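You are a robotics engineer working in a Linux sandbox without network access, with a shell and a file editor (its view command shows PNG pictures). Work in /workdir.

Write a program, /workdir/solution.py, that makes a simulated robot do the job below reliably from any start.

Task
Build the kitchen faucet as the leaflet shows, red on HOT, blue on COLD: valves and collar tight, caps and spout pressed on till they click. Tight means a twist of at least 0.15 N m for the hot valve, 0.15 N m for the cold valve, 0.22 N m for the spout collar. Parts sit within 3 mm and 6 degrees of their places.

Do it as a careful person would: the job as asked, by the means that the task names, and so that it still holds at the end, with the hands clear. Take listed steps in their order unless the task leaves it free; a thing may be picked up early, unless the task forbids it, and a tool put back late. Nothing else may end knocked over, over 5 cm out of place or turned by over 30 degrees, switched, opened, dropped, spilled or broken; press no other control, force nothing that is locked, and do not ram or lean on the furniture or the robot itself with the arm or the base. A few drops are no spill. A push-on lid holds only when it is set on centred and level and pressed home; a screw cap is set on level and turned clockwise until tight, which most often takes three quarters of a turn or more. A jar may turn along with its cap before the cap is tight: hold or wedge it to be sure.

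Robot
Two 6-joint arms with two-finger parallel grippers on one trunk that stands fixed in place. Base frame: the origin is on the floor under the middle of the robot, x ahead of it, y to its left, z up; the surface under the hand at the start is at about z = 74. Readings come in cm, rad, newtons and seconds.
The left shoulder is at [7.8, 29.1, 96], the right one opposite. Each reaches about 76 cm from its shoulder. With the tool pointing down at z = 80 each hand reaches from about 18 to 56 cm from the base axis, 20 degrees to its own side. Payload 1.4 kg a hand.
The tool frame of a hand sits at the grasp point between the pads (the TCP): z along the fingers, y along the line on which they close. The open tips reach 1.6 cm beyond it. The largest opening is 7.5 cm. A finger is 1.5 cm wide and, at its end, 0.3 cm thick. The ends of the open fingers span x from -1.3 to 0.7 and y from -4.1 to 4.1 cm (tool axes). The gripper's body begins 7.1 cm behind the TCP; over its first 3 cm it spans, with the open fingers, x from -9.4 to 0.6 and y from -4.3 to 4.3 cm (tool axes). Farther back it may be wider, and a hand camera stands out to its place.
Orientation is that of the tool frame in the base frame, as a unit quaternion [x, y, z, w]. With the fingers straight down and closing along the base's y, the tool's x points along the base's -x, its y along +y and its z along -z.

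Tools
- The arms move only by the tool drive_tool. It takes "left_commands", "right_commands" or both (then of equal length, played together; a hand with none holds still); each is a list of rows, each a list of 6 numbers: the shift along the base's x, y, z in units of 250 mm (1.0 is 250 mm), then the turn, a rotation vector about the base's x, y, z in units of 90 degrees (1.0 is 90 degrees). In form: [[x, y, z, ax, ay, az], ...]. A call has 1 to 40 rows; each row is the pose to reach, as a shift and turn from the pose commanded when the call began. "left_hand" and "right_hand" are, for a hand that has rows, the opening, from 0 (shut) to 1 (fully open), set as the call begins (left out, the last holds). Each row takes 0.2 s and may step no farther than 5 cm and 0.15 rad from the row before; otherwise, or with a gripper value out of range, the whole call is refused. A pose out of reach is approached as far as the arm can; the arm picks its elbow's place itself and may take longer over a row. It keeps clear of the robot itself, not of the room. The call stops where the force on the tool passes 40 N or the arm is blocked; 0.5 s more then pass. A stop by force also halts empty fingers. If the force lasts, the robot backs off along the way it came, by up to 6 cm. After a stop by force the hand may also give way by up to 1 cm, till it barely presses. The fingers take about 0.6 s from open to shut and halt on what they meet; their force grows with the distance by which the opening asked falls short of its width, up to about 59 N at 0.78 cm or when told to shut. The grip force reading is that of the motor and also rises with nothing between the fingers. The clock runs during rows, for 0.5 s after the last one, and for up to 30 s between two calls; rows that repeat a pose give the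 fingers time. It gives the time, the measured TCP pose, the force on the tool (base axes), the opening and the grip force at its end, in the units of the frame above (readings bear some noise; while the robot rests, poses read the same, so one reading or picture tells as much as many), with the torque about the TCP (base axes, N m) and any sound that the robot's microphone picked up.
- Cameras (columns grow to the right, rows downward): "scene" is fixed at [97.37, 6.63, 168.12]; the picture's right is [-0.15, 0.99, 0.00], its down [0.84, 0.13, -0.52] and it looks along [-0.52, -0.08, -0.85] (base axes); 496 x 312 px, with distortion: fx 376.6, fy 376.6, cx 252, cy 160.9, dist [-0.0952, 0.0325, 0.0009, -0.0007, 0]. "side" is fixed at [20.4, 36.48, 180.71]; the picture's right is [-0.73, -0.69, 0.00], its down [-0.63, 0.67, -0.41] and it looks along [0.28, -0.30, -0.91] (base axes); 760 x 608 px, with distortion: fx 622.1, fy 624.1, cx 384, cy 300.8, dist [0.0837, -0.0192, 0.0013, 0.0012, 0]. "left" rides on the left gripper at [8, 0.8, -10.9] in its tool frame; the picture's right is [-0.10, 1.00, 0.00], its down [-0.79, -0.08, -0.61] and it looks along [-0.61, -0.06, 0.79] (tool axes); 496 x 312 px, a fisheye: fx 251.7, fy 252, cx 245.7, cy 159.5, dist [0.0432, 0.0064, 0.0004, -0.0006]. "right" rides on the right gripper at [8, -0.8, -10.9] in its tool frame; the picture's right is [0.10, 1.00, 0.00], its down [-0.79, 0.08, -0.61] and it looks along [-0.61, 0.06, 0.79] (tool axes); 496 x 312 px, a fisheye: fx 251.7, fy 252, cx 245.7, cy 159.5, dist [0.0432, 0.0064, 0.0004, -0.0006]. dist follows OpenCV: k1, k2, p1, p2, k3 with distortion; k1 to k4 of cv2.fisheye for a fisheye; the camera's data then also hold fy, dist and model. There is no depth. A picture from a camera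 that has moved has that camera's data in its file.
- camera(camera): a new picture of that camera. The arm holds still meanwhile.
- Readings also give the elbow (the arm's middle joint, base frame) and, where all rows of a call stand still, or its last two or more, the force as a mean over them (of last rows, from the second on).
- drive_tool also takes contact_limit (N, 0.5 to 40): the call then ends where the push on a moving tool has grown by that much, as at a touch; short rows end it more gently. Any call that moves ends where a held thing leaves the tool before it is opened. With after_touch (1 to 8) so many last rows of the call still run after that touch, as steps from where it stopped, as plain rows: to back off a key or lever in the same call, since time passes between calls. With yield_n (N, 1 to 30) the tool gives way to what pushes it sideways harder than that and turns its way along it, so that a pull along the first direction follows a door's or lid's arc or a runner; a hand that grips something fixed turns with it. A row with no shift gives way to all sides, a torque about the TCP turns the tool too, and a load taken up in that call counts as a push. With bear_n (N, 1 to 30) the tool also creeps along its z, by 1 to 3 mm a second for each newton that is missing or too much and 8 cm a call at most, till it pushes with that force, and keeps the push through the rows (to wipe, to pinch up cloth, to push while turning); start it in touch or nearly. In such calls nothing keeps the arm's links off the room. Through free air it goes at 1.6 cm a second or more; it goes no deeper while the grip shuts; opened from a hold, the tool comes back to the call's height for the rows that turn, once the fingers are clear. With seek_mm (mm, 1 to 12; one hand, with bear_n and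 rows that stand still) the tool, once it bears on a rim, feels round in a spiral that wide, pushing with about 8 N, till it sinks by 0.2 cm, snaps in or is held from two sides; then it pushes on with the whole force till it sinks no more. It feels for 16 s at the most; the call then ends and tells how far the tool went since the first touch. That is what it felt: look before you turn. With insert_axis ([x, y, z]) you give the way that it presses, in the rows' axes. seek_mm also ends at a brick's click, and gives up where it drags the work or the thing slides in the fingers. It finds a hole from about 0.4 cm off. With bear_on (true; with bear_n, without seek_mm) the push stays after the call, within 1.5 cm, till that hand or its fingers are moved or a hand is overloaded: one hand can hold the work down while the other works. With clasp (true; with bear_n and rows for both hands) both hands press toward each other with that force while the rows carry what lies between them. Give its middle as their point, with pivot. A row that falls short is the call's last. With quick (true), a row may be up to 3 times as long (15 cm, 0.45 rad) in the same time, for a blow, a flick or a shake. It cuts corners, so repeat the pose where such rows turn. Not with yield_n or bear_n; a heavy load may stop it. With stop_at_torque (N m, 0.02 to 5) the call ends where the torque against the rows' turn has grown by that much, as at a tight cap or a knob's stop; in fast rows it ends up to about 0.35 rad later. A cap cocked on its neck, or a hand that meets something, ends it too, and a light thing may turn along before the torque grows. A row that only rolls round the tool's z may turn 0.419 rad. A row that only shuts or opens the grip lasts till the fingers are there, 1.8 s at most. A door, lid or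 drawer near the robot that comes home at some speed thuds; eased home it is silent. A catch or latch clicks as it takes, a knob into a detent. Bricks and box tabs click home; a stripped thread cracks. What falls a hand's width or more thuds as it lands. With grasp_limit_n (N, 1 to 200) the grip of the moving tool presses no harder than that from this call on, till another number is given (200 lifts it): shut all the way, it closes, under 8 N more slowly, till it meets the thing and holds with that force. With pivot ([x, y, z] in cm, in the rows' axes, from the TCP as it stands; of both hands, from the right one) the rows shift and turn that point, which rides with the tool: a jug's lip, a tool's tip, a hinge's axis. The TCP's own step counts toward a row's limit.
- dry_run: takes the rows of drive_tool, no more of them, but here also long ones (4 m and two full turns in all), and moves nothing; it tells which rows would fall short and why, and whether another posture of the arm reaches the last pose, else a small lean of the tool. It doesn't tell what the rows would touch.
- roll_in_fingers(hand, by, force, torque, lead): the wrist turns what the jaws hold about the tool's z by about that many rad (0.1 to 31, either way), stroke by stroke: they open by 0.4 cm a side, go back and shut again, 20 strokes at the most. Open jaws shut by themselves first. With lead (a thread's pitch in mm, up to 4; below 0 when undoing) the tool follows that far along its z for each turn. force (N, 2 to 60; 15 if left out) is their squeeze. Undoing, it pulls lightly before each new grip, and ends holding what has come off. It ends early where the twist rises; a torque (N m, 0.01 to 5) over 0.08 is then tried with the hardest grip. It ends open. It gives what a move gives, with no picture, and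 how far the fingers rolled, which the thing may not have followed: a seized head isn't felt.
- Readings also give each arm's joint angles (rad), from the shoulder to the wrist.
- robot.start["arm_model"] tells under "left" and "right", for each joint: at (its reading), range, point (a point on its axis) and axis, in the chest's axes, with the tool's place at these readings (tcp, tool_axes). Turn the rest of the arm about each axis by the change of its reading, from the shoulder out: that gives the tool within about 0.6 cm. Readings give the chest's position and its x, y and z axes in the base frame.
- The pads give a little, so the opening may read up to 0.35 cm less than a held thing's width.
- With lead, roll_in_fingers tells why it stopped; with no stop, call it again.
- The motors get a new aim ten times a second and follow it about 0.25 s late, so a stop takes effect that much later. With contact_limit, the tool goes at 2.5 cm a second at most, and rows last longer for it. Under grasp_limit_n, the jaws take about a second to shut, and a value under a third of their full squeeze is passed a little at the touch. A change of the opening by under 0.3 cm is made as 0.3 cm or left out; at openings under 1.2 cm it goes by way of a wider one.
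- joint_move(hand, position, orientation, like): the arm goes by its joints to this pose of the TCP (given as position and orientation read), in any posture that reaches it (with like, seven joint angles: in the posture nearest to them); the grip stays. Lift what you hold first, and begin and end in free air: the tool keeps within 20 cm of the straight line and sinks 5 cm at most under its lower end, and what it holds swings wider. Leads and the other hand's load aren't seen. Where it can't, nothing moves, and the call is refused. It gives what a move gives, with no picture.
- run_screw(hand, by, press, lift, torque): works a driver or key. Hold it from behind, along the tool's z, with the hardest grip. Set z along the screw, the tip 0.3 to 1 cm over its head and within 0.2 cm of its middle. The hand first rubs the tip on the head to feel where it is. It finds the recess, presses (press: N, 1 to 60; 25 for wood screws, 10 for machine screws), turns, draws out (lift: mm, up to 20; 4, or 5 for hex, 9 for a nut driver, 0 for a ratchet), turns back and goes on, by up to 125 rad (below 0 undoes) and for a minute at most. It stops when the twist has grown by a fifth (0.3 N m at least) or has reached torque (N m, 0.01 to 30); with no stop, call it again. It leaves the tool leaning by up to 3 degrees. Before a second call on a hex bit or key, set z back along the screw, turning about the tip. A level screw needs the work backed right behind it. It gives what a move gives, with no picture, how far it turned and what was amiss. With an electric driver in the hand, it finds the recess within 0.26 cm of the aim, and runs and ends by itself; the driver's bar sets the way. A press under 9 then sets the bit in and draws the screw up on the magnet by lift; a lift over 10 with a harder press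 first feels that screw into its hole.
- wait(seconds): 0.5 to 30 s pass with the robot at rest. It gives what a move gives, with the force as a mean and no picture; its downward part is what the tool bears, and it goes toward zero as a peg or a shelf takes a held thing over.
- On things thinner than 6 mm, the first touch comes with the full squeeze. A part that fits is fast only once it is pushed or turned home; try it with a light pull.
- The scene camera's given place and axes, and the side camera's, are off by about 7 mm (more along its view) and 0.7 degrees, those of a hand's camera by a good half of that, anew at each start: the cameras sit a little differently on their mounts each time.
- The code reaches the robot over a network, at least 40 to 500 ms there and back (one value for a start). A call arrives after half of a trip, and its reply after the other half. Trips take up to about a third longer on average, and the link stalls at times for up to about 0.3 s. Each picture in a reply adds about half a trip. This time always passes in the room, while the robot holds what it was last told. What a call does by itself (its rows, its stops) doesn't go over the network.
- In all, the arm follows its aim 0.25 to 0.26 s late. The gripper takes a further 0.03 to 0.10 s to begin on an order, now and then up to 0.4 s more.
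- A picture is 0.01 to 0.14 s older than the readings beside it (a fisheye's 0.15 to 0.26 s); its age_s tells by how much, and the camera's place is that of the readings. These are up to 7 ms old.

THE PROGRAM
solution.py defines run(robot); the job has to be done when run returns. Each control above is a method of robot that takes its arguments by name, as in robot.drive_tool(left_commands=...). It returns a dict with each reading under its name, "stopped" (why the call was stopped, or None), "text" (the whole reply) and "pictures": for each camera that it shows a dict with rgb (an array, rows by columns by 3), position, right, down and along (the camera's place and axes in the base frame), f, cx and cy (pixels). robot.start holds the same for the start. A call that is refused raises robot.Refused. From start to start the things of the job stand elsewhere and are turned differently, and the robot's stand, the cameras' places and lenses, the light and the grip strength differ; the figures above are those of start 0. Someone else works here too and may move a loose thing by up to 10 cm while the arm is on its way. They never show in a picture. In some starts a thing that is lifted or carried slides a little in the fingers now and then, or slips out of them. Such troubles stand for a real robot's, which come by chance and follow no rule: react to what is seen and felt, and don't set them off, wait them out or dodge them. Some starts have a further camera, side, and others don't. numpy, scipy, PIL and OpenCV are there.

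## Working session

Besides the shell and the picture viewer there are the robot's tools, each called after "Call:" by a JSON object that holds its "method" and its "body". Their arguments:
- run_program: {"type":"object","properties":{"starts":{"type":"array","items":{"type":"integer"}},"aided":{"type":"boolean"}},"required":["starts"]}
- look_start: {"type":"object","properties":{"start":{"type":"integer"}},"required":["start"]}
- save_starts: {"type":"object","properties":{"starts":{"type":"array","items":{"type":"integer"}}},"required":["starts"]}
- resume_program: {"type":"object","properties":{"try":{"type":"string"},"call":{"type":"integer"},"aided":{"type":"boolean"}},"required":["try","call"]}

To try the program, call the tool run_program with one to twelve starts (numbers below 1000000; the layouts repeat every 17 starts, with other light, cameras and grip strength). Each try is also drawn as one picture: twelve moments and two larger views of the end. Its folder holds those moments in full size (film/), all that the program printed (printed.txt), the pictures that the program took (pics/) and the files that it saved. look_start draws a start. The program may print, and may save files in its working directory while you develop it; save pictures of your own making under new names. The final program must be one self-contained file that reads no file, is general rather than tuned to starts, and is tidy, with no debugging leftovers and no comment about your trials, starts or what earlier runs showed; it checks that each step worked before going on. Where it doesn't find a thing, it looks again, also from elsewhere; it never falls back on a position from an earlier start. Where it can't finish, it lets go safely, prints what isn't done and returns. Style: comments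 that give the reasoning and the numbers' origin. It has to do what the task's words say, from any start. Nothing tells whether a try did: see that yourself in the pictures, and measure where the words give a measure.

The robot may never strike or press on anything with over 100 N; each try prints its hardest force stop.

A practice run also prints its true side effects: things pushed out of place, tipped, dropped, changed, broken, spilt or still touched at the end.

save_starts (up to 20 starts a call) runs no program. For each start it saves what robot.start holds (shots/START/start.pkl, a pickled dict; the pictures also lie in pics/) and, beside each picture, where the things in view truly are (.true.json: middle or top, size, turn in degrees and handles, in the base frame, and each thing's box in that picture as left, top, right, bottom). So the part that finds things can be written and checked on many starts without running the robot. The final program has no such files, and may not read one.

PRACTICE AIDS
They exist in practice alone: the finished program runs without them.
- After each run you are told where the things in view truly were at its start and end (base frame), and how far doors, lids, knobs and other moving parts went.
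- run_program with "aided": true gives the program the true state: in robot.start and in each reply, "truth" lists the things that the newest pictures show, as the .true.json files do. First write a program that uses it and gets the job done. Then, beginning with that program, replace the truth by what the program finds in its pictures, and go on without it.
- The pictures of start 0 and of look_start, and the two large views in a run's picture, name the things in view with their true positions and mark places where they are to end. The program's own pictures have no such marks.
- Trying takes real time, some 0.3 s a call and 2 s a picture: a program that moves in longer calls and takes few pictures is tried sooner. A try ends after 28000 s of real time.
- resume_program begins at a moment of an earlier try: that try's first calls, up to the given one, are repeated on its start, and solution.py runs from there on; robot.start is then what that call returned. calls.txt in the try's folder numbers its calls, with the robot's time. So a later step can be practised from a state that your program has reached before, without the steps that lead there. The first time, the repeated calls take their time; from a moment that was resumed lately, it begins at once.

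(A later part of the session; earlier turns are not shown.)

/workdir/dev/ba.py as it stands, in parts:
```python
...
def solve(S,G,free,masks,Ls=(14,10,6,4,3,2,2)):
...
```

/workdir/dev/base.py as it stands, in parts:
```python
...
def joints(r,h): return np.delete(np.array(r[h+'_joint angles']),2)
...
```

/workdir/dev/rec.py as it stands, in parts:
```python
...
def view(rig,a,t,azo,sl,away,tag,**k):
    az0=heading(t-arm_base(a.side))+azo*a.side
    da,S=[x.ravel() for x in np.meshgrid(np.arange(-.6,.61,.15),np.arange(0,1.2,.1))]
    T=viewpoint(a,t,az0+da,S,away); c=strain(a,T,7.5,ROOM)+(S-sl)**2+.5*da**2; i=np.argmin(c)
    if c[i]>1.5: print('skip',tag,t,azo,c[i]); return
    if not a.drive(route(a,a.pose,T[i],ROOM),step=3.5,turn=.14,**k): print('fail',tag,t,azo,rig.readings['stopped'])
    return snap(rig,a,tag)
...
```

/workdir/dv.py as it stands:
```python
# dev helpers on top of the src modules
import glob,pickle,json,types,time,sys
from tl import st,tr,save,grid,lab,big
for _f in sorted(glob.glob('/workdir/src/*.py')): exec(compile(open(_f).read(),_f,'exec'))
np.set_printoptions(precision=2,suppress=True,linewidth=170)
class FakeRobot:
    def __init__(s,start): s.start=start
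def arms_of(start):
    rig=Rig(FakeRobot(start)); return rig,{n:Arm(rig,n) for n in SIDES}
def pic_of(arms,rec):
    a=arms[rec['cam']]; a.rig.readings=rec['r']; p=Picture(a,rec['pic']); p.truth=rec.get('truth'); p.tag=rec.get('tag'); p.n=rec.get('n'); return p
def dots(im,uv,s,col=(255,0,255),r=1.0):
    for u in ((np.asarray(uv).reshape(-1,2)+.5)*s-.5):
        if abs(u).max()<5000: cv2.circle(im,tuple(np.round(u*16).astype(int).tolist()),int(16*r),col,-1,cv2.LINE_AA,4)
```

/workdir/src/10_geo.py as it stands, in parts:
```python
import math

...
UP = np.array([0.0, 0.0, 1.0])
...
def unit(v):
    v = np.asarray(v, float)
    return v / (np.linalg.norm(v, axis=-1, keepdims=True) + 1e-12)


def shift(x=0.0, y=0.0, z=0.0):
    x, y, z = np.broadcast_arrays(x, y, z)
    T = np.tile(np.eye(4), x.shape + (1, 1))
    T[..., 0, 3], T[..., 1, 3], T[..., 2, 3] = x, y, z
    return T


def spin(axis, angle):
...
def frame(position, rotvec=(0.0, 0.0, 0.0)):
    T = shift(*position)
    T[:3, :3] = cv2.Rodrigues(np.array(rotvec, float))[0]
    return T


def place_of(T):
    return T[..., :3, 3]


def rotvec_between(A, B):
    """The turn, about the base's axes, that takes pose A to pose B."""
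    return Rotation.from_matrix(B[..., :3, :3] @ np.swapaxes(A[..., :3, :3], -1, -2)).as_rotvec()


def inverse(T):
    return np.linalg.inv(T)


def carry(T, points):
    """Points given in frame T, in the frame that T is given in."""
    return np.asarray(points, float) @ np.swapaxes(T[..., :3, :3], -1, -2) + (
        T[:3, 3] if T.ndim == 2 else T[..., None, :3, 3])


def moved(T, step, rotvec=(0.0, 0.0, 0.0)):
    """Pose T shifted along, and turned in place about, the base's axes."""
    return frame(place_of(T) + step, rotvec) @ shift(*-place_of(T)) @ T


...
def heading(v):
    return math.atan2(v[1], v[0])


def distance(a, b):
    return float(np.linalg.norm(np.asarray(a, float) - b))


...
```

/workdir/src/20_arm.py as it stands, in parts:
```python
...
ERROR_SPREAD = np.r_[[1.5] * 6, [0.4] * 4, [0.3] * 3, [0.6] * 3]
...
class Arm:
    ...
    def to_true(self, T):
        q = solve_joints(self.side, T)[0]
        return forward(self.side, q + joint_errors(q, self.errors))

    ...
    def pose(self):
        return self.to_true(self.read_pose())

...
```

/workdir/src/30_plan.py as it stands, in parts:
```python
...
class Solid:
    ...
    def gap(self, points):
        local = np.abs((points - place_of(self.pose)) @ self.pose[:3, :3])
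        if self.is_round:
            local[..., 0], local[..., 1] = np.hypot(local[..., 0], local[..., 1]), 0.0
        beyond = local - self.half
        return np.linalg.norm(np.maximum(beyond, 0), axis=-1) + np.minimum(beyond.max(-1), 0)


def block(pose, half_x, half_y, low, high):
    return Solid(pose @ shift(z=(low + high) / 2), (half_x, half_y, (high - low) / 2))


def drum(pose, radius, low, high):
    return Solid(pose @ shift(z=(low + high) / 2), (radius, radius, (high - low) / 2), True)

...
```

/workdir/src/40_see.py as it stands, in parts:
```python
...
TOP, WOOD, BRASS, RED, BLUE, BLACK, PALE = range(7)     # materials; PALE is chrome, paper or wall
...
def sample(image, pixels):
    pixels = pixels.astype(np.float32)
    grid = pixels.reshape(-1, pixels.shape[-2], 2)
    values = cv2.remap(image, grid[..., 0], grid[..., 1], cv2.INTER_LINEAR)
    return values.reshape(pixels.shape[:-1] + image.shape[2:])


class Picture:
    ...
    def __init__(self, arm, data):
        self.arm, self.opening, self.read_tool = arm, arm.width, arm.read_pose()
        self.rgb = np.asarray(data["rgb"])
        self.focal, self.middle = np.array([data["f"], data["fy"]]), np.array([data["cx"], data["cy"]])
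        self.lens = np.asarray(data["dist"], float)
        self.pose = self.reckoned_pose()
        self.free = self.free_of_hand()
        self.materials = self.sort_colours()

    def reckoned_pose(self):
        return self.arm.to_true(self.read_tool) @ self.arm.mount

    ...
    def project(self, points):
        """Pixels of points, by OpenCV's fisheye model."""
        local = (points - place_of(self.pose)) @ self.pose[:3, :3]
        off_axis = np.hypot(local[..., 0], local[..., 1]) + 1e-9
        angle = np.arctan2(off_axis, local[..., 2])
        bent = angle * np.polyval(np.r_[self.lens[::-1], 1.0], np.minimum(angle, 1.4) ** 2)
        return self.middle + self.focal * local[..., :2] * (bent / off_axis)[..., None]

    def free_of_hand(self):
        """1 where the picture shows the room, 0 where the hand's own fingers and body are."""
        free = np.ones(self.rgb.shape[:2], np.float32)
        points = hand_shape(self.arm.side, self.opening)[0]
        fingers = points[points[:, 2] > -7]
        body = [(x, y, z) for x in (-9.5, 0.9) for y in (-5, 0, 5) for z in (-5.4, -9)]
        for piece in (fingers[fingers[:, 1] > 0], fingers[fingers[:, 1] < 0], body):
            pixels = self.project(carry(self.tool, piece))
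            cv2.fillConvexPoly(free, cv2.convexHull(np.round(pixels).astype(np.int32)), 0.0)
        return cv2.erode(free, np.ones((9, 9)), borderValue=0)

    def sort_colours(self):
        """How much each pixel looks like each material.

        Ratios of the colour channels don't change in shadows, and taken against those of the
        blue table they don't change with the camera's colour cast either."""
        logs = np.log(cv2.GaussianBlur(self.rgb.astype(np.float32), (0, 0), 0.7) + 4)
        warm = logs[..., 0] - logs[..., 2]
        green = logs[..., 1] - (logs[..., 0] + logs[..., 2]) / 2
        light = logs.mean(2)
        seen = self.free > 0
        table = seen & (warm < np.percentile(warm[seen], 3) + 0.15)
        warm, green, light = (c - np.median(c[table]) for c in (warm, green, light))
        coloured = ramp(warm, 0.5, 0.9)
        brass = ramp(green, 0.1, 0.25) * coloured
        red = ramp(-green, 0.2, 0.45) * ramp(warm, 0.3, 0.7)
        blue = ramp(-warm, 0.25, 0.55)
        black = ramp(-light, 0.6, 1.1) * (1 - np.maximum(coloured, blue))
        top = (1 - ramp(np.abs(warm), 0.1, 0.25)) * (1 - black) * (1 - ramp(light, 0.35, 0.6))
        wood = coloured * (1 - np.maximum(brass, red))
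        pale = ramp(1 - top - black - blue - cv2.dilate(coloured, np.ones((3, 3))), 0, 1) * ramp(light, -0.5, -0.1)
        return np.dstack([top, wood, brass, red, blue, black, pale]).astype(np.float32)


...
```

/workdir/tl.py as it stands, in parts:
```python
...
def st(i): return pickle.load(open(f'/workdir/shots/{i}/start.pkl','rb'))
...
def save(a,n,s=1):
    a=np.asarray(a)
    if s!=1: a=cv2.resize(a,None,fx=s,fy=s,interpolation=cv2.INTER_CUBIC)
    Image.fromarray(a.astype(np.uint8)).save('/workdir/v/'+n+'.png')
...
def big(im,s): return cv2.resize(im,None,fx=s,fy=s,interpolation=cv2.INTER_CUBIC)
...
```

```bash
cd /workdir
cat > src/45_fit.py <<'E'


# ------------------------------------------------------------------ fitting shapes to pictures

BORE = 7      # one more material: the dark inside of a hole
# Typical colours, of which only the differences count. An edge of chrome may go either way.
TINTS = np.array([[85, 105, 112], [150, 115, 65], [170, 125, 30], [150, 30, 35], [30, 50, 130],
                  [25, 25, 25], [0, 0, 0], [25, 25, 25]], float)


def contrast(inner, outer):
    """The colour step to expect across an edge, as a unit vector; zero if any will do."""
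    if BORE in (inner, outer) or BLACK in (inner, outer):
        return np.full(3, (outer in (BORE, BLACK)) - float(inner in (BORE, BLACK))) / math.sqrt(3)
    step = TINTS[inner] - TINTS[outer]
    return np.zeros(3) if PALE in (inner, outer) else unit(step - step.mean())


def edge_rows(points, along, outward, cue):
    return np.hstack(np.broadcast_arrays(points, along, outward, cue))


class Lathe:
    """A piece that is round about its z. Its outline runs from the foot outward, up and inward;
    each corner (radius, height, material) names the material up to the next."""

    def __init__(self, outline, pose=np.eye(4), rims=True):
        self.pose, self.rims = pose, rims
        self.corners, self.materials = np.array([c[:2] for c in outline], float), [c[2] for c in outline[:-1]]
        steps = np.diff(self.corners, axis=0)
        self.normals = unit(np.c_[steps[:, 1], -steps[:, 0]])
        self.low = self.corners[:, 1].min() - 0.1
        cells = np.round((self.corners - [0, self.low]) / 0.04).astype(np.int32)
        section = np.zeros(cells.max(0)[::-1] + 3, np.uint8)
        self.section = cv2.erode(cv2.fillPoly(section, [cells], 1), np.ones((3, 3))) > 0

    def contains(self, points):
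        local = (points - place_of(self.pose)) @ self.pose[:3, :3]
        row = np.clip((local[..., 2] - self.low) / 0.04 + 0.5, 0, self.section.shape[0] - 1)
        column = np.minimum(np.hypot(local[..., 0], local[..., 1]) / 0.04 + 0.5, self.section.shape[1] - 1)
        return self.section[row.astype(int), column.astype(int)]

    def edges(self, eye, spacing):
        """Rows of point, direction, outward side and colour step, for the edges that face the eye."""
        eye = (eye - place_of(self.pose)) @ self.pose[:3, :3]
        rows = [np.zeros((0, 12))]
        for k, (r, z) in enumerate(self.corners[:-1]):
            normal, material = self.normals[k], self.materials[k]
            # The two lines along which the band after this corner is seen edge-on.
            cosine = (r - normal[1] * (eye[2] - z) / (normal[0] + 1e-9)) / (math.hypot(*eye[:2]) + 1e-9)
            if normal[0] > 0.05 and abs(cosine) < 0.98 and material != BORE:
                dr, dz = self.corners[k + 1] - self.corners[k]
                count = round(math.hypot(dr, dz) / spacing)
                share = (np.arange(count)[:, None] + 0.5) / max(count, 1)
                for angle in heading(eye) + math.acos(cosine) * np.array([-1, 1]):
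                    out = np.array([math.cos(angle), math.sin(angle), 0])
                    rows.append(edge_rows((r + share * dr) * out + (z + share * dz) * UP, dr * out + dz * UP,
                                          normal[0] * out + normal[1] * UP, contrast(material, TOP)))
            if r > 0 and self.rims:
                angle = np.linspace(0, 2 * math.pi, max(6, round(2 * math.pi * r / spacing)), endpoint=False)
                out = np.c_[np.cos(angle), np.sin(angle), 0 * angle]
                points, along = r * out + z * UP, np.cross(UP, out)
                before, after = (n[0] * out + n[1] * UP for n in self.normals[k - 1:k + 1])
                below, above = (((eye - points) * n).sum(1) > 0 for n in (before, after))
                earlier = self.materials[k - 1]
                behind = BORE if BORE in (earlier, material) else TOP
                onward = np.cross(after, along)
                for seen, outward, cue in ((below & above, onward, contrast(earlier, material)),
                                           (below & ~above, after, contrast(earlier, behind)),
                                           (above & ~below, before, contrast(material, behind))):
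                    rows.append(edge_rows(points, along, outward, cue)[seen])
        rows = np.concatenate(rows)
        return np.c_[carry(self.pose, rows[:, :3]), rows[:, 3:6] @ self.pose[:3, :3].T,
                     rows[:, 6:9] @ self.pose[:3, :3].T, rows[:, 9:]]


class Plank(Solid):
    """A wooden box whose outline is looked for."""

    def edges(self, eye, spacing):
        rows = []
        for axis, sign in ((0, 1), (0, -1), (1, 1), (1, -1)):
            out, along = sign * self.pose[:3, axis], self.pose[:3, 1 - axis]
            middle, length = place_of(self.pose) + self.half[axis] * out, self.half[1 - axis] - 0.3
            middle = middle + self.half[2] * UP * (-1 if (eye - middle) @ out > 0 else 1)
            spread = np.linspace(-length, length, round(length / spacing))[:, None]
            rows.append(edge_rows(middle + spread * along, along, out, contrast(WOOD, TOP)))
        return np.concatenate(rows)


def hidden(eye, points, pieces):
    """Which points have one of the pieces between them and the eye."""
    reach = np.linalg.norm(eye - points, axis=-1)[..., None, None]
    steps = np.minimum(np.geomspace(0.15, 30, 36)[:, None], reach)
    along = points[..., None, :] + steps * unit(eye - points)[..., None, :]
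    return np.any([piece.contains(along).any(-1) for piece in pieces], axis=0) & (len(pieces) > 0)


def edges_near(picture, pieces, pose, width, others):
    """For the shape's visible edges: how far across each the picture's three best edges lie
    (pixels, within width), how clear they are (0 to 1), and how they move with the shape."""
    eye = place_of(picture.pose)
    local_eye = carry(inverse(pose), eye)
    spacing = 3.0 * distance(eye, place_of(pose)) / picture.focal[0]
    rows = np.concatenate([piece.edges(local_eye, spacing) for piece in pieces])
    rows = rows[~hidden(local_eye, rows[:, :3], pieces)]
    points, cue = carry(pose, rows[:, :3]), rows[:, 9:]
    pixels = picture.project(points)
    seen = (sample(picture.free, pixels) > 0.99) & ~hidden(eye, points, others)
    if not seen.any():
        return np.zeros((0, 3)), np.zeros((0, 3)), np.zeros((0, 6))
    rows, points, cue, pixels = rows[seen], points[seen], cue[seen], pixels[seen]
    slope = (picture.project(points[:, None] + 0.01 * np.eye(3)) - pixels[:, None]) / 0.01
    along = unit(np.einsum("ni,nij->nj", rows[:, 3:6] @ pose[:3, :3].T, slope))
    across = along[:, ::-1] * [1, -1]
    pull = np.einsum("nij,nj->ni", slope, across)
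    side = np.sign((pull * (rows[:, 6:9] @ pose[:3, :3].T)).sum(1))[:, None]
    across, pull = across * side, pull * side

    # Two lines of samples cross each edge: their sum shows steps across it, their difference
    # shows steps along it, which belong to something else.
    offsets = np.arange(-width - 1.5, width + 1.6, 0.5)
    line = pixels[:, None] + offsets[:, None] * across[:, None]
    one, two = (sample(picture.smooth, line + sign * along[:, None]) for sign in (-1, 1))
    level = (one + two)[:, 2:-2].mean(-1) / 2 + 20
    step, askew = ((one + two)[:, :-4] - (one + two)[:, 4:]) / 2, (one - two)[:, 2:-2]
    by_cue = cue.any(1)[:, None]
    step, askew = (np.where(by_cue, 1.5 * (v * cue[:, None]).sum(-1), np.linalg.norm(v, axis=-1)) for v in (step, askew))
    clear = np.maximum(step - np.abs(askew), 0) / level * (sample(picture.free, line[:, 2:-2]) > 0.5)
    before, peak, after = step[:, :-2], step[:, 1:-1], step[:, 2:]
    clear = np.where((peak > before) & (peak >= after), clear[:, 1:-1], 0)
    where = offsets[3:-3] + 0.25 * (before - after) / np.minimum(before - 2 * peak + after, -1e-6)
    best = np.argsort(-clear / (1 + (offsets[3:-3] / width) ** 2), axis=1)[:, :3]
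    where, clear = np.take_along_axis(where, best, 1), np.take_along_axis(clear, best, 1)
    return where, clear ** 2 / (clear ** 2 + 0.15 ** 2), np.c_[pull, np.cross(points - place_of(pose), pull)]


class Fit:
    """The pose at which a shape's edges lie best on those in the pictures.

    doubt is the covariance of the guess: shift (cm) and turn (rad) in the base's axes.
    Afterwards, support is the share of the edges that were found, count how many were in view,
    and sureness what they tell of the pose, as an inverse covariance."""

    def __init__(self, pieces, guess, doubt, pictures, others=()):
        self.pose, self.support, self.count, self.sureness = guess, 0.0, 0, np.zeros((6, 6))
        trust, dice = np.linalg.inv(doubt), np.random.default_rng(0)
        nearest = min(distance(place_of(p.pose), place_of(guess)) for p in pictures)
        wide = np.clip(2.5 * math.sqrt(np.diag(doubt)[:3].max()) * pictures[0].focal[0] / nearest, 3, 14)
        # The first round starts from many poses, since any edge nearby can trap a single one.
        for width, tries, blurs in ((wide, 60, np.geomspace(wide / 3, 0.8, 7)), (4, 1, (1.5, 1, 0.8, 0.7)),
                                    (2.5, 1, (0.7, 0.6, 0.6))):
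            found = [edges_near(p, pieces, self.pose, width, others) for p in pictures]
            where, clear, motion = (np.concatenate(column) for column in zip(*found))
            if len(where) < 8:
                return
            so_far = np.r_[place_of(self.pose) - place_of(guess), rotvec_between(guess, self.pose)]
            moves = dice.multivariate_normal(np.zeros(6), doubt, tries) * (np.arange(tries) > 0)[:, None]
            for blur in blurs:
                match = clear * np.exp(-0.5 * ((where - (moves @ motion.T)[..., None]) / blur) ** 2)
                aim, weight = where[np.arange(len(where)), match.argmax(-1)], 0.5 * match.max(-1) / blur ** 2
                sureness = (motion.T * weight[:, None]) @ motion
                moves = np.linalg.solve(sureness + trust, ((weight * aim) @ motion - trust @ so_far)[..., None])[..., 0]
            match = (clear * np.exp(-0.5 * ((where - (moves @ motion.T)[..., None]) / 0.8) ** 2)).max(-1)
            best = np.argmax(match.sum(1) - (((moves + so_far) @ trust) * (moves + so_far)).sum(1))
            self.pose, self.sureness = moved(self.pose, moves[best, :3], moves[best, 3:]), sureness[best]
            self.support, self.count = match[best].mean(), len(where)


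def doubt(shifts, turns, axes=np.eye(4)):
    """Covariance for these standard deviations along and about the given frame's axes."""
    both = np.kron(np.eye(2), axes[:3, :3])
    return both @ np.diag(np.r_[np.broadcast_to(shifts, 3), np.broadcast_to(turns, 3)] ** 2) @ both.T


# ------------------------------------------------------------------ searching the table

CELL = 0.25


class Overview:
    """What the pictures show together at each place and height over a part of the table."""

    def __init__(self, pictures, low, high, hiding=(), cell=CELL):
        self.pictures, self.hiding, self.cell, self.layers = pictures, hiding, cell, {}
        self.grid = np.stack(np.meshgrid(*[np.arange(a, b, cell) for a, b in zip(low, high)], indexing="ij"), -1)

    def layer(self, height):
        """Each material's share at this height, near pictures counting most; 0 where none shows it."""
        if height not in self.layers:
            points = np.dstack([self.grid, np.full(self.grid.shape[:2], height)])
            total, weights = 0, 0.03
            for picture in self.pictures:
                pixels, eye = picture.project(points), place_of(picture.pose)
                weight = sample(picture.free, pixels) * (30 / np.linalg.norm(points - eye, axis=-1)) ** 3
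                if self.hiding:
                    coarse = hidden(eye, points[::6, ::6], self.hiding).astype(np.float32)
                    weight = weight * (cv2.resize(coarse, weight.shape[::-1]) < 0.01)
                total, weights = total + sample(picture.materials, pixels) * weight[..., None], weights + weight
            self.layers[height] = (total / weights[..., None]).astype(np.float32)
        return self.layers[height]

    def match(self, pattern, yaw=0.0, lift=0.0):
        """Score of a pattern (rows of x, y, height, material, weight) laid on each place."""
        cells = np.round(pattern[:, :2] @ spin(Z, yaw)[:2, :2].T / self.cell).astype(int)
        reach, score = np.abs(cells).max(), 0
        for height, material in np.unique(pattern[:, 2:4], axis=0):
            mine = (pattern[:, 2] == height) & (pattern[:, 3] == material)
            kernel = np.zeros((2 * reach + 1,) * 2, np.float32)
            np.add.at(kernel, tuple((cells[mine] + reach).T), pattern[mine, 4])
            layer = np.ascontiguousarray(self.layer(height + lift)[..., int(material)])
            score = score + cv2.filter2D(layer, -1, kernel, borderType=cv2.BORDER_CONSTANT)
        return score

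    def best(self, pattern, yaws, allowed=True):
        """Score and pose on the floor of the pattern's best place."""
        scores = np.where(allowed, [self.match(pattern, yaw) for yaw in yaws], -np.inf)
        k, i, j = np.unravel_index(scores.argmax(), scores.shape)
        return scores[k, i, j], shift(*self.grid[i, j]) @ spin(Z, yaws[k])


def patch(half_x, half_y, height, material, weight, at=(0.0, 0.0), hole=(0.0, 0.0)):
    """Pattern rows for a rectangle, or a frame round a hole, whose weights add up to weight."""
    x, y = (v.ravel() for v in np.meshgrid(np.arange(-half_x, half_x + 0.01, CELL), np.arange(-half_y, half_y + 0.01, CELL)))
    kept = (np.abs(x) >= hole[0]) | (np.abs(y) >= hole[1])
    return np.stack(np.broadcast_arrays(x[kept] + at[0], y[kept] + at[1], height, material, weight / kept.sum()), -1)
E
python3 - <<'E'
s=open('src/30_plan.py').read()
s=s.replace('''beyond.max(-1), 0)

''','''beyond.max(-1), 0)

    def contains(self, points):
        return self.gap(points) < -0.05

    def edges(self, eye, spacing):
        return np.zeros((0, 12))

''',1); open('src/30_plan.py','w').write(s)
s=open('src/40_see.py').read()
s=s.replace("        self.focal, self.middle =","        self.smooth = cv2.GaussianBlur(self.rgb.astype(np.float32), (0, 0), 0.6)\n        self.focal, self.middle =")
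s=s.replace("np.log(cv2.GaussianBlur(self.rgb.astype(np.float32), (0, 0), 0.7) + 4)","np.log(self.smooth + 4)").replace("for z in (-5.4, -9)","for z in (-6.6, -9)")
open('src/40_see.py','w').write(s)
E
cat > src/50_faucet.py <<'E'


# ------------------------------------------------------------------ the faucet's base

# Sizes (cm) were measured in pictures. The faucet's frame lies on the floor under its middle,
# with x pointing away from the robot, so heights in it are those of the base frame.
BLOCK_TOP, DECK_TOP, SEAT_TOP, POST_TOP = 77.05, 78.4, 80.3, 80.64
SEAT_Y = 10.15
BLOCK = Plank(shift(z=(74.35 + BLOCK_TOP) / 2), (5.0, 15.0, (BLOCK_TOP - 74.35) / 2))
DECK = block(np.eye(4), 3.0, 13.0, BLOCK_TOP, DECK_TOP)


def pipe(y, outer, inner, top):
    outline = [(outer, DECK_TOP, BRASS), (outer, top, BRASS), (inner, top, BORE), (inner, DECK_TOP, BORE), (0, DECK_TOP, BORE)]
    return Lathe([(0, DECK_TOP, BRASS)] + outline, shift(y=y))


PIPES = [pipe(SEAT_Y, 1.6, 1.05, SEAT_TOP), pipe(-SEAT_Y, 1.6, 1.05, SEAT_TOP), pipe(0.0, 0.88, 0.61, POST_TOP)]
# Seen from above: a frame of wood round the pale deck, two brass seats, and the table round it.
FAUCET_PATTERN = np.concatenate([
    patch(4.75, 14.75, 77.0, WOOD, 1.0, hole=(3.25, 13.25)), patch(2.0, 7.5, 78.5, PALE, 0.5),
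    patch(2.0, 7.5, 78.5, WOOD, -0.5), patch(8.0, 18.0, 77.0, WOOD, -0.7, hole=(6.5, 16.5))]
    + [patch(1.25, 1.25, 80.0, BRASS, 0.4, at=(0, y)) for y in (SEAT_Y, -SEAT_Y)])
FAUCET_MIDDLE = shift(z=DECK_TOP)


def spot_faucet(pictures):
    """Where each picture, taken as its camera's place was read, shows the faucet: (picture, pose).

    The cameras are off by some centimetres each, so the pictures first vote for a region."""
    yaws = np.radians(np.arange(-24, 25, 3))
    views = [Overview([picture], (10, -50), (85, 50), cell=0.5) for picture in pictures]
    scores = np.array([[view.match(FAUCET_PATTERN, yaw) for yaw in yaws] for view in views])
    votes = sum(cv2.dilate(np.maximum(score, 0) ** 2, np.ones((15, 15))) for score in scores.max(1))
    votes = cv2.GaussianBlur(votes, (0, 0), 4)
    grid = views[0].grid
    near = np.linalg.norm(grid - grid.reshape(-1, 2)[votes.argmax()], axis=-1) < 6
    found = []
    for picture, score in zip(pictures, scores * near):
        k, i, j = np.unravel_index(score.argmax(), score.shape)
        if score[k, i, j] > 0.7:
            found.append((picture, shift(*grid[i, j]) @ spin(Z, yaws[k])))
    return found


def fit_faucet(picture, guess, shifts, turns, others=()):
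    """Fit of the base in one picture, about a point on its deck, which keeps shift and turn apart."""
    pieces = [copy.copy(piece) for piece in [BLOCK, DECK] + PIPES]
    for piece in pieces:
        piece.pose = inverse(FAUCET_MIDDLE) @ piece.pose
    return Fit(pieces, guess @ FAUCET_MIDDLE, doubt(shifts, turns), [picture], others)


def calibrate(sightings, guess):
    """Find the arms' set-up errors and the faucet's pose from (picture, fit) pairs."""
    arms = list(dict.fromkeys(picture.arm for picture, _ in sightings))
    groups = []
    for arm in arms:
        mine = [(picture, fit) for picture, fit in sightings if picture.arm is arm]
        # Besides the fit's own error, each pose has some play in the joints.
        spreads = [np.linalg.inv(fit.sureness + np.eye(6)) + doubt(0.05, 0.002) for _, fit in mine]
        groups.append((arm, np.array([picture.read_tool for picture, _ in mine]),
                       np.array([inverse(picture.pose) @ fit.pose for picture, fit in mine]),
                       np.linalg.inv(np.linalg.cholesky(spreads))))

    def misfits(values):
        middle, rows = shift(*values[:2]) @ spin(Z, values[2]) @ FAUCET_MIDDLE, []
        for (arm, tools, seen, scale), errors in zip(groups, values[3:].reshape(len(arms), -1)):
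            arm.errors = errors * ERROR_SPREAD
            poses = arm.to_true(tools) @ arm.mount @ seen
            off = np.c_[place_of(poses) - place_of(middle), rotvec_between(middle, poses)]
            rows.append(np.einsum("nij,nj->ni", scale, off))
        return np.concatenate(rows)

    values = np.concatenate([[guess[0, 3], guess[1, 3], heading(guess[:, 0])]] + [arm.errors / ERROR_SPREAD for arm in arms])
    weights = np.ones((len(sightings), 1))
    for _ in range(4):      # a fit that went astray loses its say, round by round
        values = least_squares(lambda v: np.r_[(misfits(v) * weights).ravel(), v[3:]], values).x
        misfit = (misfits(values) ** 2).mean(1, keepdims=True)
        weights = (1 + misfit / max(3.0, np.median(misfit))) ** -1.0
    return shift(*values[:2]) @ spin(Z, values[2]), np.sqrt(misfit[:, 0])
E
sed -i 's/^import math$/import copy\nimport math/' src/10_geo.py
cat >> dv.py <<'E'
def recs(d): return [pickle.load(open(f,'rb')) for f in sorted(glob.glob(glob.glob(f'/workdir/runs/{d}')[0]+'/snap*.pkl'))]
def load(d):
    R=recs(d); rig,A=arms_of(st(int(d.split('start')[1])%17)); return A,[pic_of(A,r) for r in R]
def overlay(p,pieces,pose,s=2,others=(),im=None,col=(255,0,255)):
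    if im is None: im=big(p.rgb,s)
    eye=carry(inverse(pose),place_of(p.pose)); sp=3*distance(place_of(p.pose),place_of(pose))/252
    rows=np.concatenate([q.edges(eye,sp) for q in pieces]); rows=rows[~hidden(eye,rows[:,:3],pieces)]
    P=carry(pose,rows[:,:3]); P=P[~hidden(place_of(p.pose),P,others)]; dots(im,p.project(P),s,col); return im
def crop(im,p,pt,s,h=40):
    u,v=np.round((p.project(np.array(pt,float))+.5)*s).astype(int); h=int(h*s)
    return cv2.getRectSubPix(im,(2*h,2*h),(float(u),float(v)))
E
python3 - <<'E'
from dv import *
for i in (0,1,5,9):
    t=time.time(); A,P=load(f'018_start{i}'); t1=time.time(); f=spot_faucet([p for p in P if p.tag=='table']); t2=time.time()
    fits=[(p,fit_faucet(p,g,.7,.05)) for p,g in f]; t3=time.time()
    print(i,len(P),len(f),np.round([t1-t,t2-t1,t3-t2],1),[(p.n,round(F.support,2),F.count) for p,F in fits])
    good=[(p,F) for p,F in fits if F.support>.4]
    FA,mis=calibrate(good,f[0][1]); print(FA[:2,3],np.degrees(heading(FA[:,0])),mis,time.time()-t3)
    for it in range(2):
        for p in P: p.pose=p.reckoned_pose()
        fits=[(p,fit_faucet(p,FA,(.5,.15)[it],(.02,.01)[it])) for p in P if p.tag!='narrow']
        good=[(p,F) for p,F in fits if F.support>.4 and F.count>80]
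        FA,mis=calibrate(good,FA); print(FA[:2,3],np.degrees(heading(FA[:,0])),len(good),mis)
    print([(round(F.support,2),F.count) for p,F in fits]); print(A['left'].errors,A['right'].errors)
save(grid([overlay(p,[BLOCK,DECK]+PIPES,F.pose@inverse(FAUCET_MIDDLE),1.5) for p,F in fits[5:11]],2),'g1')
E
```

```text
0 29 9 [0.4 2.3 0.3] [(2, np.float64(0.48), 177), (3, np.float64(0.61), 103), (4, np.float64(0.56), 289), (5, np.float64(0.54), 205), (6, np.float64(0.31), 102), (17, np.float64(0.5), 145), (18, np.float64(0.6), 290), (19, np.float64(0.58), 197), (20, np.float64(0.62), 103)]
[52.69  0.14] 0.47606424725056956 [0.46 1.21 1.13 1.2  0.64 1.01 1.08 0.88] 0.4130539894104004
[52.94  0.13] 0.44803402848958584 26 [1.49 1.82 1.48 1.19 0.81 1.38 1.53 2.38 1.93 1.96 1.17 1.46 2.29 2.42 1.43 1.27 0.91 0.84 0.81 0.57 2.01 1.23 1.34 1.37 2.   1.08]
[52.92  0.14] 0.4854723319730181 26 [1.04 1.46 1.13 1.11 0.7  1.1  1.45 2.18 1.78 1.97 1.23 1.37 2.33 2.27 0.96 1.22 0.86 0.4  0.67 0.55 1.99 1.27 1.38 1.27 2.04 1.09]
[(np.float64(0.42), 87), (np.float64(0.49), 177), (np.float64(0.6), 103), (np.float64(0.56), 291), (np.float64(0.55), 206), (np.float64(0.57), 94), (np.float64(0.56), 208), (np.float64(0.55), 288), (np.float64(0.57), 230), (np.float64(0.57), 344), (np.float64(0.55), 351), (np.float64(0.56), 315), (np.float64(0.56), 363), (np.float64(0.52), 249), (np.float64(0.5), 78), (np.float64(0.49), 145), (np.float64(0.6), 290), (np.float64(0.58), 197), (np.float64(0.63), 101), (np.float64(0.6), 205), (np.float64(0.55), 246), (np.float64(0.58), 223), (np.float64(0.59), 336), (np.float64(0.62), 358), (np.float64(0.62), 296), (np.float64(0.59), 355), (np.float64(0.56), 227)]
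[-0.81  0.35 -0.34  1.85 -1.7  -0.91  0.36 -0.04  0.06  0.22  0.23  0.15 -0.22 -0.33  0.02 -0.06] [ 0.72 -0.43  0.34  0.71  1.16 -2.03  0.55 -0.07 -0.24  0.16 -0.31  0.18 -0.27 -0.44 -0.24 -0.26]
1 26 7 [0.4 2.3 0.2] [(1, np.float64(0.53), 104), (2, np.float64(0.64), 138), (4, np.float64(0.6), 205), (5, np.float64(0.66), 200), (6, np.float64(0.64), 108), (19, np.float64(0.62), 220), (20, np.float64(0.64), 114)]
[48.73  1.74] 2.416961112589369 [0.6  1.46 1.11 0.91 0.91 0.94 0.8 ] 0.42843055725097656
[48.74  1.74] 2.040292205806262 18 [1.03 2.12 1.41 0.95 1.15 0.57 0.81 1.48 0.67 1.21 1.7  1.11 1.78 8.18 2.27 0.9  0.44 0.72]
[48.72  1.76] 2.0592325573172734 18 [0.89 1.82 1.33 0.88 0.96 0.42 0.8  1.37 0.71 1.26 1.64 1.15 1.45 0.33 1.62 0.62 0.22 0.52]
[(np.float64(0.53), 104), (np.float64(0.63), 139), (np.float64(0.64), 76), (np.float64(0.61), 204), (np.float64(0.66), 201), (np.float64(0.64), 107), (np.float64(0.58), 200), (np.float64(0.59), 280), (np.float64(0.59), 228), (np.float64(0.53), 342), (np.float64(0.59), 365), (np.float64(0.58), 306), (np.float64(0.62), 360), (np.float64(0.58), 215), (np.float64(0.3), 127), (np.float64(0.5), 135), (np.float64(0.11), 173), (np.float64(0.61), 220), (np.float64(0.68), 112), (np.float64(0.43), 44), (np.float64(0.43), 124), (np.float64(0.51), 154), (0.0, 0), (0.0, 0)]
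[-2.15  0.38 -0.33  1.8   0.32 -1.73  0.16  0.1   0.44 -0.18 -0.07  0.41  0.06 -0.36  0.12  0.53] [ 1.15 -0.6  -1.06 -2.04 -1.89  1.88  0.58 -0.27 -0.61  0.03  0.02 -0.29 -0.04 -0.12  0.03  0.4 ]
5 21 8 [0.2 2.2 0.2] [(1, np.float64(0.49), 109), (2, np.float64(0.59), 119), (4, np.float64(0.64), 270), (5, np.float64(0.63), 140), (9, np.float64(0.3), 145), (10, np.float64(0.64), 264), (11, np.float64(0.6), 262), (12, np.float64(0.64), 119)]
[51.5  -5.49] 0.40076133102773426 [1.51 1.06 2.47 2.1  4.76 3.79 0.61] 0.41269540786743164
[52.03 -4.71] 0.37262407390637575 15 [ 0.57  1.29  3.61  2.96 10.89  0.36  0.91  0.67  1.36  1.5   1.3   0.66  1.83  0.71  1.3 ]
[51.94 -4.67] 0.482144133565536 14 [0.53 1.18 3.31 1.32 0.32 0.77 0.55 1.18 1.38 1.4  0.69 1.75 0.75 1.23]
[(np.float64(0.54), 111), (np.float64(0.62), 117), (np.float64(0.65), 80), (np.float64(0.64), 271), (np.float64(0.6), 140), (np.float64(0.67), 50), (np.float64(0.09), 59), (np.float64(0.15), 138), (np.float64(0.1), 302), (np.float64(0.6), 262), (np.float64(0.64), 119), (np.float64(0.59), 204), (np.float64(0.57), 259), (np.float64(0.62), 267), (np.float64(0.6), 359), (np.float64(0.6), 370), (np.float64(0.65), 320), (np.float64(0.59), 371), (np.float64(0.6), 224)]
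[-1.34 -0.11 -0.27  4.46 -2.32  3.38  0.57  0.1   0.43  0.    0.13  0.04 -0.62 -0.14  0.05 -0.8 ] [ 0.2  -0.34  1.71  1.89 -0.57 -1.1  -0.18  0.19  0.03  0.05 -0.14 -0.05 -0.01 -0.13  0.04 -0.04]
9 26 8 [0.3 2.4 0.2] [(2, np.float64(0.62), 187), (3, np.float64(0.63), 143), (4, np.float64(0.66), 275), (5, np.float64(0.65), 256), (6, np.float64(0.61), 119), (17, np.float64(0.22), 148), (18, np.float64(0.51), 271), (19, np.float64(0.5), 156)]
[52.58  5.95] 1.035366789676111 [0.54 1.65 0.73 1.13 0.51 1.21 9.49] 0.4577772617340088
[52.94  6.44] 1.5680736845870422 16 [ 1.14  1.3   1.39  1.08  0.41  0.51  1.54  1.19  1.38  1.34  0.54  2.19  1.5   0.25 11.72  0.44]
[52.93  6.42] 1.544976089843549 15 [0.98 1.13 1.35 1.02 0.3  0.51 1.13 1.04 1.38 1.38 0.53 2.2  1.39 0.17 0.37]
[(np.float64(0.58), 65), (np.float64(0.62), 188), (np.float64(0.63), 143), (np.float64(0.66), 275), (np.float64(0.65), 256), (np.float64(0.62), 119), (np.float64(0.6), 204), (np.float64(0.57), 247), (np.float64(0.65), 228), (np.float64(0.64), 359), (np.float64(0.61), 358), (np.float64(0.63), 303), (np.float64(0.62), 358), (np.float64(0.57), 242), (np.float64(0.02), 91), (np.float64(0.07), 137), (np.float64(0.51), 271), (np.float64(0.11), 151), (np.float64(0.02), 77), (np.float64(0.03), 78), (np.float64(0.09), 234), (np.float64(0.09), 40), (np.float64(0.15), 49), (np.float64(0.56), 112)]
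[-0.87 -0.29 -0.14  2.71  2.19 -0.22  0.33  0.12  0.23  0.11  0.11  0.09 -0.2  -0.05  0.17  0.06] [ 1.13  0.72  0.22 -0.26 -1.43 -1.57  0.1  -0.06 -0.21 -0.01  0.09  0.33  0.49 -0.79  0.56 -0.  ]
```

View /workdir/v/g1.png

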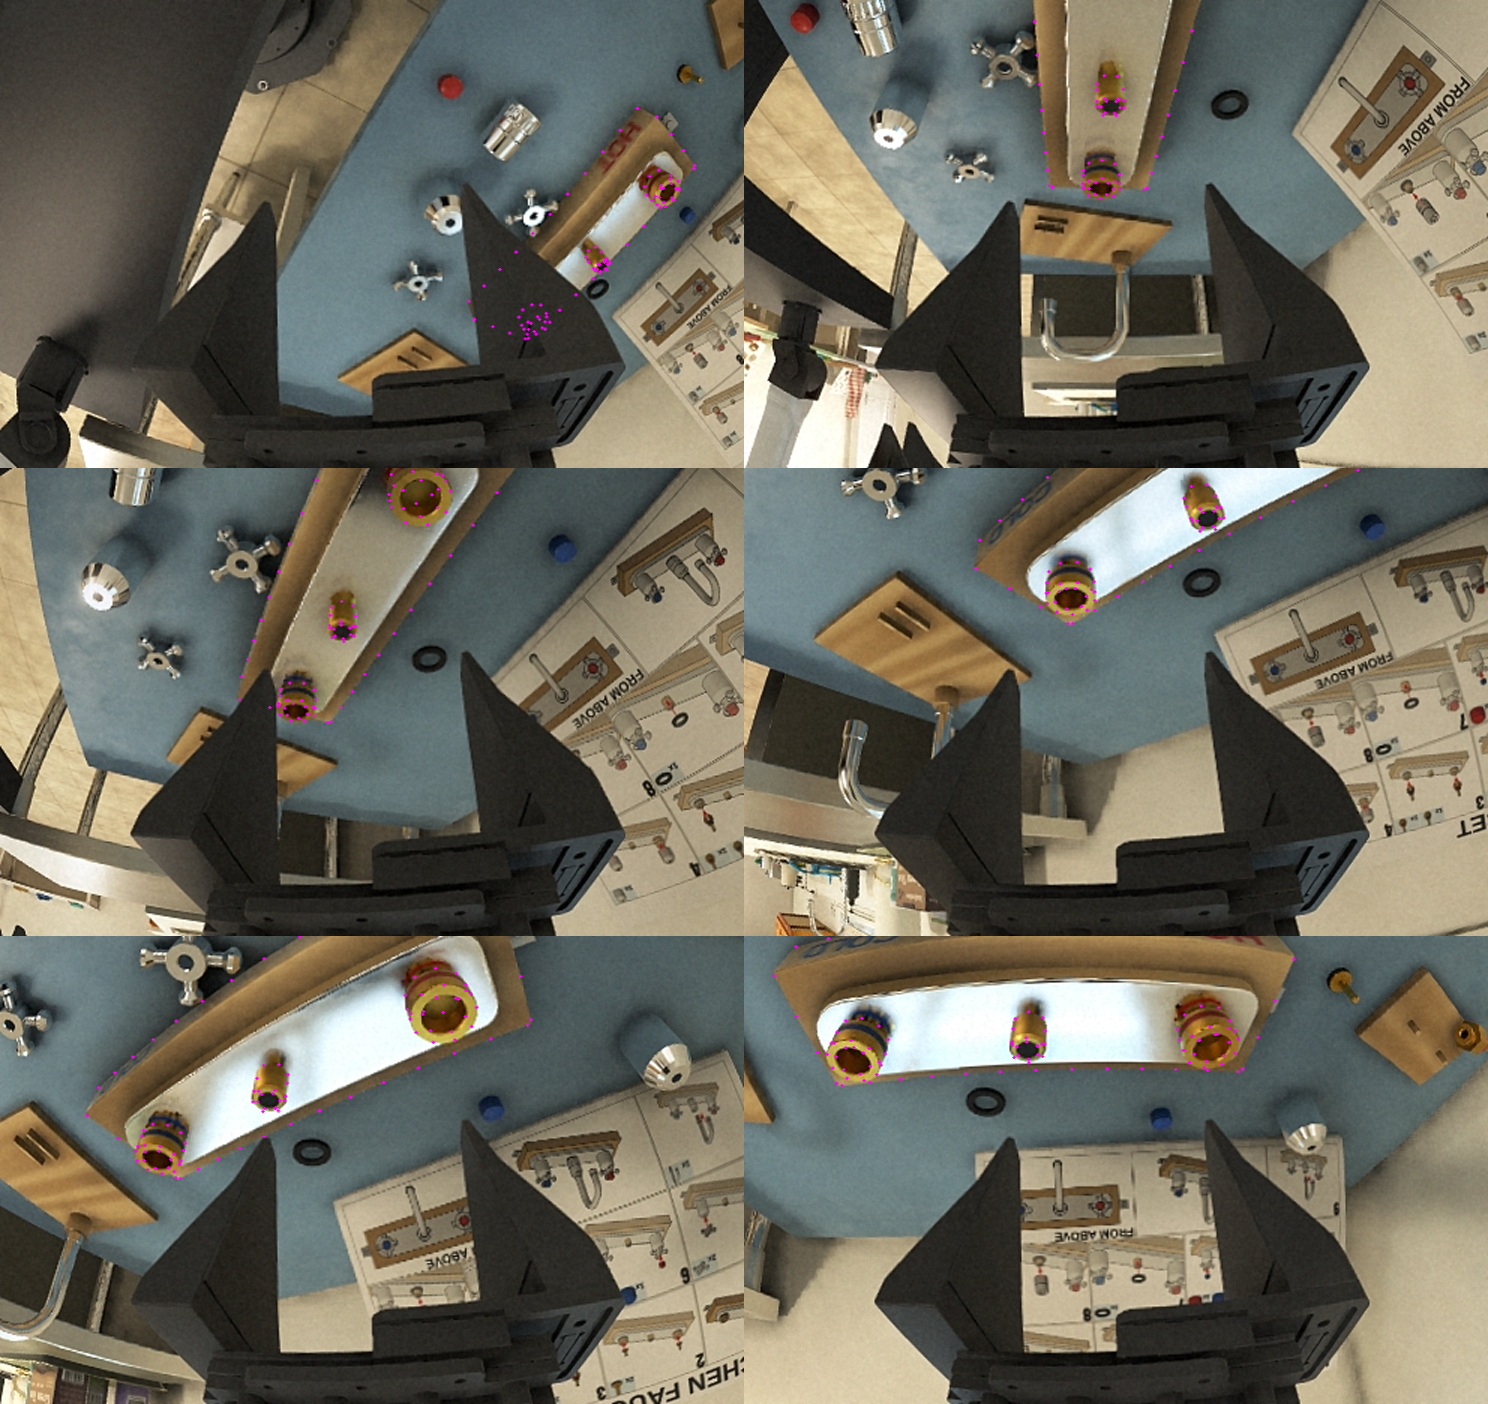

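```bash
cd /workdir; cat >> dv.py <<'E'
def calib(P,verbose=False):
    f=spot_faucet([p for p in P if p.tag=='table'])
    good=[(p,F) for p,F in [(p,fit_faucet(p,g,.7,.05)) for p,g in f] if F.support>.45]
    FA,mis=calibrate(good,f[0][1])
    for it in range(3):
        for p in P: p.pose=p.reckoned_pose()
        fits=[(p,fit_faucet(p,FA,(.5,.25,.15)[it],(.025,.015,.01)[it])) for p in P if p.tag!='narrow']
        good=[(p,F) for p,F in fits if F.support>.45 and F.count>80]
        FA,mis=calibrate(good,FA)
    out=[(p,inverse(p.pose)@F.pose) for p,F in good]
    for p in P: p.pose=p.reckoned_pose(); p.fixed=None
    for p,M in out: p.fixed=FA@FAUCET_MIDDLE@inverse(M)
    return FA,mis
E
sed -i 's/sp=3\*distance(place_of(p.pose),place_of(pose))\/252/sp=3*min(25,distance(place_of(p.pose),place_of(pose)))\/252/' dv.py
python3 - <<'E'
from dv import *
import dv,collections
R=collections.defaultdict(list); out={}
for i in range(12):
    A,P=load(f'018_start{i}'); FA,mis=calib(P); 
    e=np.array([np.r_[carry(p.fixed@inverse(p.pose),carry(FA,[0,0,80]))-carry(FA,[0,0,80]),57.3*rotvec_between(p.pose,p.fixed)] for p in P if p.fixed is not None and p.tag=='faucet'])
    print(i,FA[:2,3],round(np.degrees(heading(FA[:,0])),1),len(mis),np.median(mis).round(1),mis.max().round(1),e.std(0))
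    out[i]=(FA,{h:A[h].errors for h in A})
    for p in P:
        if p.fixed is None or p.tag!='faucet': continue
        p.pose=p.fixed; M=FA@FAUCET_MIDDLE
        pcs=[copy.copy(q) for q in [BLOCK,DECK]+PIPES]
        for q in pcs: q.pose=inverse(FAUCET_MIDDLE)@q.pose
        for k,q in enumerate(pcs):
            if k==1: continue
            e0=q.edges
            def cat(r,k=k,q=q):
                l=r[:,:3]-place_of(q.pose)*[1,1,0]; 
                if k==0: return np.array([('top' if z>-2 else 'bot')+('x' if abs(o)>.5 else 'y') for z,o in zip(l[:,2],r[:,6])])
                rr=np.hypot(l[:,0],l[:,1]); n='seat' if k<4 else 'post'
                return np.array([n+('side' if abs(t)>.5 else 'foot' if z<.5 else 'inner' if a<q.corners[1,0]-.1 else 'outer')+('c' if c.any() else 'u')+('' if abs(t)>.5 else 'far' if (pt[:2]@(eye-place_of(q.pose))[:2])<0 else 'near') for a,z,t,c,pt in zip(rr,l[:,2],r[:,5],r[:,9:],l)])
            eye=carry(inverse(M),place_of(p.pose)); r=e0(eye,.27); C=cat(r)
            for c in set(C):
                w=types.SimpleNamespace(edges=lambda e,s:r[C==c],contains=lambda x:np.any([z.contains(x) for z in pcs],0))
                wh,cl,mo=edges_near(p,[w],M,2.5,())
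                if len(wh)>2: R[c].append((i,np.median(wh[:,0]),np.mean(cl[:,0]),len(wh)))
pickle.dump(out,open('v/cal.pkl','wb'))
for c in sorted(R):
    a=np.array(R[c]); print(c,len(a),'px',a[:,1].mean().round(2),a[:,1].std().round(2),'clear',a[:,2].mean().round(2),'n',a[:,3].mean().round())
E
```

```text
0 [52.92  0.2 ] 0.4 25 1.2 2.8 [0.08 0.09 0.07 0.28 0.2  0.16]Traceback (most recent call last):
  File "<stdin>", line 25, in <module>
  File "/workdir/src/45_fit.py", line 109, in edges_near
    seen = (sample(picture.free, pixels) > 0.99) & ~hidden(eye, points, others)
            ~~~~~~^^^^^^^^^^^^^^^^^^^^^^
  File "/workdir/src/40_see.py", line 15, in sample
    grid = pixels.reshape(-1, pixels.shape[-2], 2)
ValueError: cannot reshape array of size 0 into shape (0,2)
```

```bash
cd /workdir; python3 - <<'E'
s=open('src/40_see.py').read()
s=s.replace('''    pixels = pixels.astype(np.float32)
    grid = pixels.reshape(-1, pixels.shape[-2], 2)
    values = cv2.remap(image, grid[..., 0], grid[..., 1], cv2.INTER_LINEAR)
    return values.reshape(pixels.shape[:-1] + image.shape[2:])''','''    """The image's values at these pixels; 0 outside of it."""
    shape = pixels.shape[:-1] + image.shape[2:]
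    if not pixels.size:
        return np.zeros(shape, np.float32)
    grid = pixels.astype(np.float32).reshape(-1, pixels.shape[-2], 2)
    return cv2.remap(image, grid[..., 0], grid[..., 1], cv2.INTER_LINEAR).reshape(shape)''')
open('src/40_see.py','w').write(s)
E
cat > dev/bias.py <<'E'
from dv import *
import dv,collections
R=collections.defaultdict(list); out={}
for i in range(12):
    A,P=load(f'018_start{i}'); FA,mis=calib(P); 
    e=np.array([np.r_[carry(p.fixed@inverse(p.pose),carry(FA,[0,0,80]))-carry(FA,[0,0,80]),57.3*rotvec_between(p.pose,p.fixed)] for p in P if p.fixed is not None and p.tag=='faucet'])
    print(i,FA[:2,3],round(np.degrees(heading(FA[:,0])),1),len(mis),np.median(mis).round(1),mis.max().round(1),e.std(0))
    out[i]=(FA,{h:A[h].errors for h in A})
    for p in P:
        if p.fixed is None or p.tag!='faucet': continue
        p.pose=p.fixed; M=FA@FAUCET_MIDDLE
        pcs=[copy.copy(q) for q in [BLOCK,DECK]+PIPES]
        for q in pcs: q.pose=inverse(FAUCET_MIDDLE)@q.pose
        for k,q in enumerate(pcs):
            if k==1: continue
            e0=q.edges
            def cat(r,k=k,q=q):
                l=r[:,:3]-place_of(q.pose)*[1,1,0]; 
                if k==0: return np.array([('top' if z>-2 else 'bot')+('x' if abs(o)>.5 else 'y') for z,o in zip(l[:,2],r[:,6])])
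                rr=np.hypot(l[:,0],l[:,1]); n='seat' if k<4 else 'post'
                return np.array([n+('side' if abs(t)>.5 else 'foot' if z<.5 else 'inner' if a<q.corners[1,0]-.1 else 'outer')+('c' if c.any() else 'u')+('' if abs(t)>.5 else 'far' if (pt[:2]@(eye-place_of(q.pose))[:2])<0 else 'near') for a,z,t,c,pt in zip(rr,l[:,2],r[:,5],r[:,9:],l)])
            eye=carry(inverse(M),place_of(p.pose)); r=e0(eye,.27); C=cat(r)
            for c in set(C):
                w=types.SimpleNamespace(edges=lambda e,s:r[C==c],contains=lambda x:np.any([z.contains(x) for z in pcs],0))
                wh,cl,mo=edges_near(p,[w],M,2.5,())
                if len(wh)>2: R[c].append((i,np.median(wh[:,0]),np.mean(cl[:,0]),len(wh)))
pickle.dump(out,open('v/cal.pkl','wb'))
for c in sorted(R):
    a=np.array(R[c]); print(c,len(a),'px',a[:,1].mean().round(2),a[:,1].std().round(2),'clear',a[:,2].mean().round(2),'n',a[:,3].mean().round())
E
python3 dev/bias.py
```

```text
0 [52.92  0.2 ] 0.4 25 1.2 2.8 [0.08 0.09 0.07 0.28 0.2  0.16]
1 [48.81  1.81] 2.3 15 0.9 1.9 [0.05 0.07 0.07 0.21 0.11 0.11]
2 [38.87 -4.72] 0.4 23 0.8 1.9 [0.05 0.09 0.07 0.2  0.22 0.12]
3 [42.65 -4.69] 0.3 25 1.0 1.8 [0.06 0.07 0.06 0.13 0.25 0.19]
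4 [42.58  6.28] 1.7 24 1.0 2.2 [0.06 0.09 0.09 0.18 0.28 0.12]
5 [51.93 -4.66] 0.5 14 1.1 3.3 [0.07 0.05 0.1  0.1  0.13 0.17]
6 [54.19  5.43] 0.5 23 0.9 2.3 [0.05 0.1  0.05 0.15 0.16 0.2 ]
7 [44.12 -5.86] -1.3 25 0.9 2.3 [0.04 0.06 0.04 0.17 0.16 0.11]
8 [37.93  5.31] 0.7 24 1.1 2.7 [0.05 0.07 0.06 0.2  0.23 0.2 ]
9 [52.93  6.42] 1.5 15 1.0 2.2 [0.03 0.11 0.07 0.17 0.2  0.17]
10 [48.56  5.4 ] 0.4 26 0.9 2.2 [0.06 0.07 0.05 0.21 0.19 0.11]
11 [52.78  1.26] 1.8 25 1.2 2.2 [0.07 0.09 0.07 0.23 0.29 0.17]
botx 130 px -0.19 0.79 clear 0.64 n 25.0
boty 4 px -0.09 0.23 clear 0.83 n 9.0
postfootcnear 169 px -0.98 1.35 clear 0.36 n 10.0
postfootufar 10 px 55114.94 203995.05 clear 0.21 n 4.0
postinnercfar 166 px -0.18 0.68 clear 0.98 n 7.0
postinnercnear 168 px -0.39 0.79 clear 0.95 n 7.0
postoutercfar 167 px -0.22 0.62 clear 0.33 n 10.0
postouterunear 168 px 0.26 1.2 clear 0.8 n 10.0
postsidec 169 px 0.15 0.29 clear 0.7 n 16.0
seatfootcnear 274 px -16225.16 93392.39 clear 0.36 n 17.0
seatfootufar 160 px -6742.7 105463.01 clear 0.46 n 7.0
seatinnercfar 285 px 0.21 0.3 clear 0.98 n 11.0
seatinnercnear 278 px 0.09 0.26 clear 0.99 n 11.0
seatoutercfar 297 px 0.34 0.3 clear 0.76 n 17.0
seatoutercnear 13 px 0.39 0.21 clear 0.89 n 4.0
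seatouterunear 281 px -0.22 0.51 clear 0.68 n 16.0
seatsidec 283 px -0.68 0.43 clear 0.64 n 13.0
topx 169 px -0.03 0.09 clear 0.82 n 55.0
topy 168 px 1456.44 18821.63 clear 0.74 n 19.0
```

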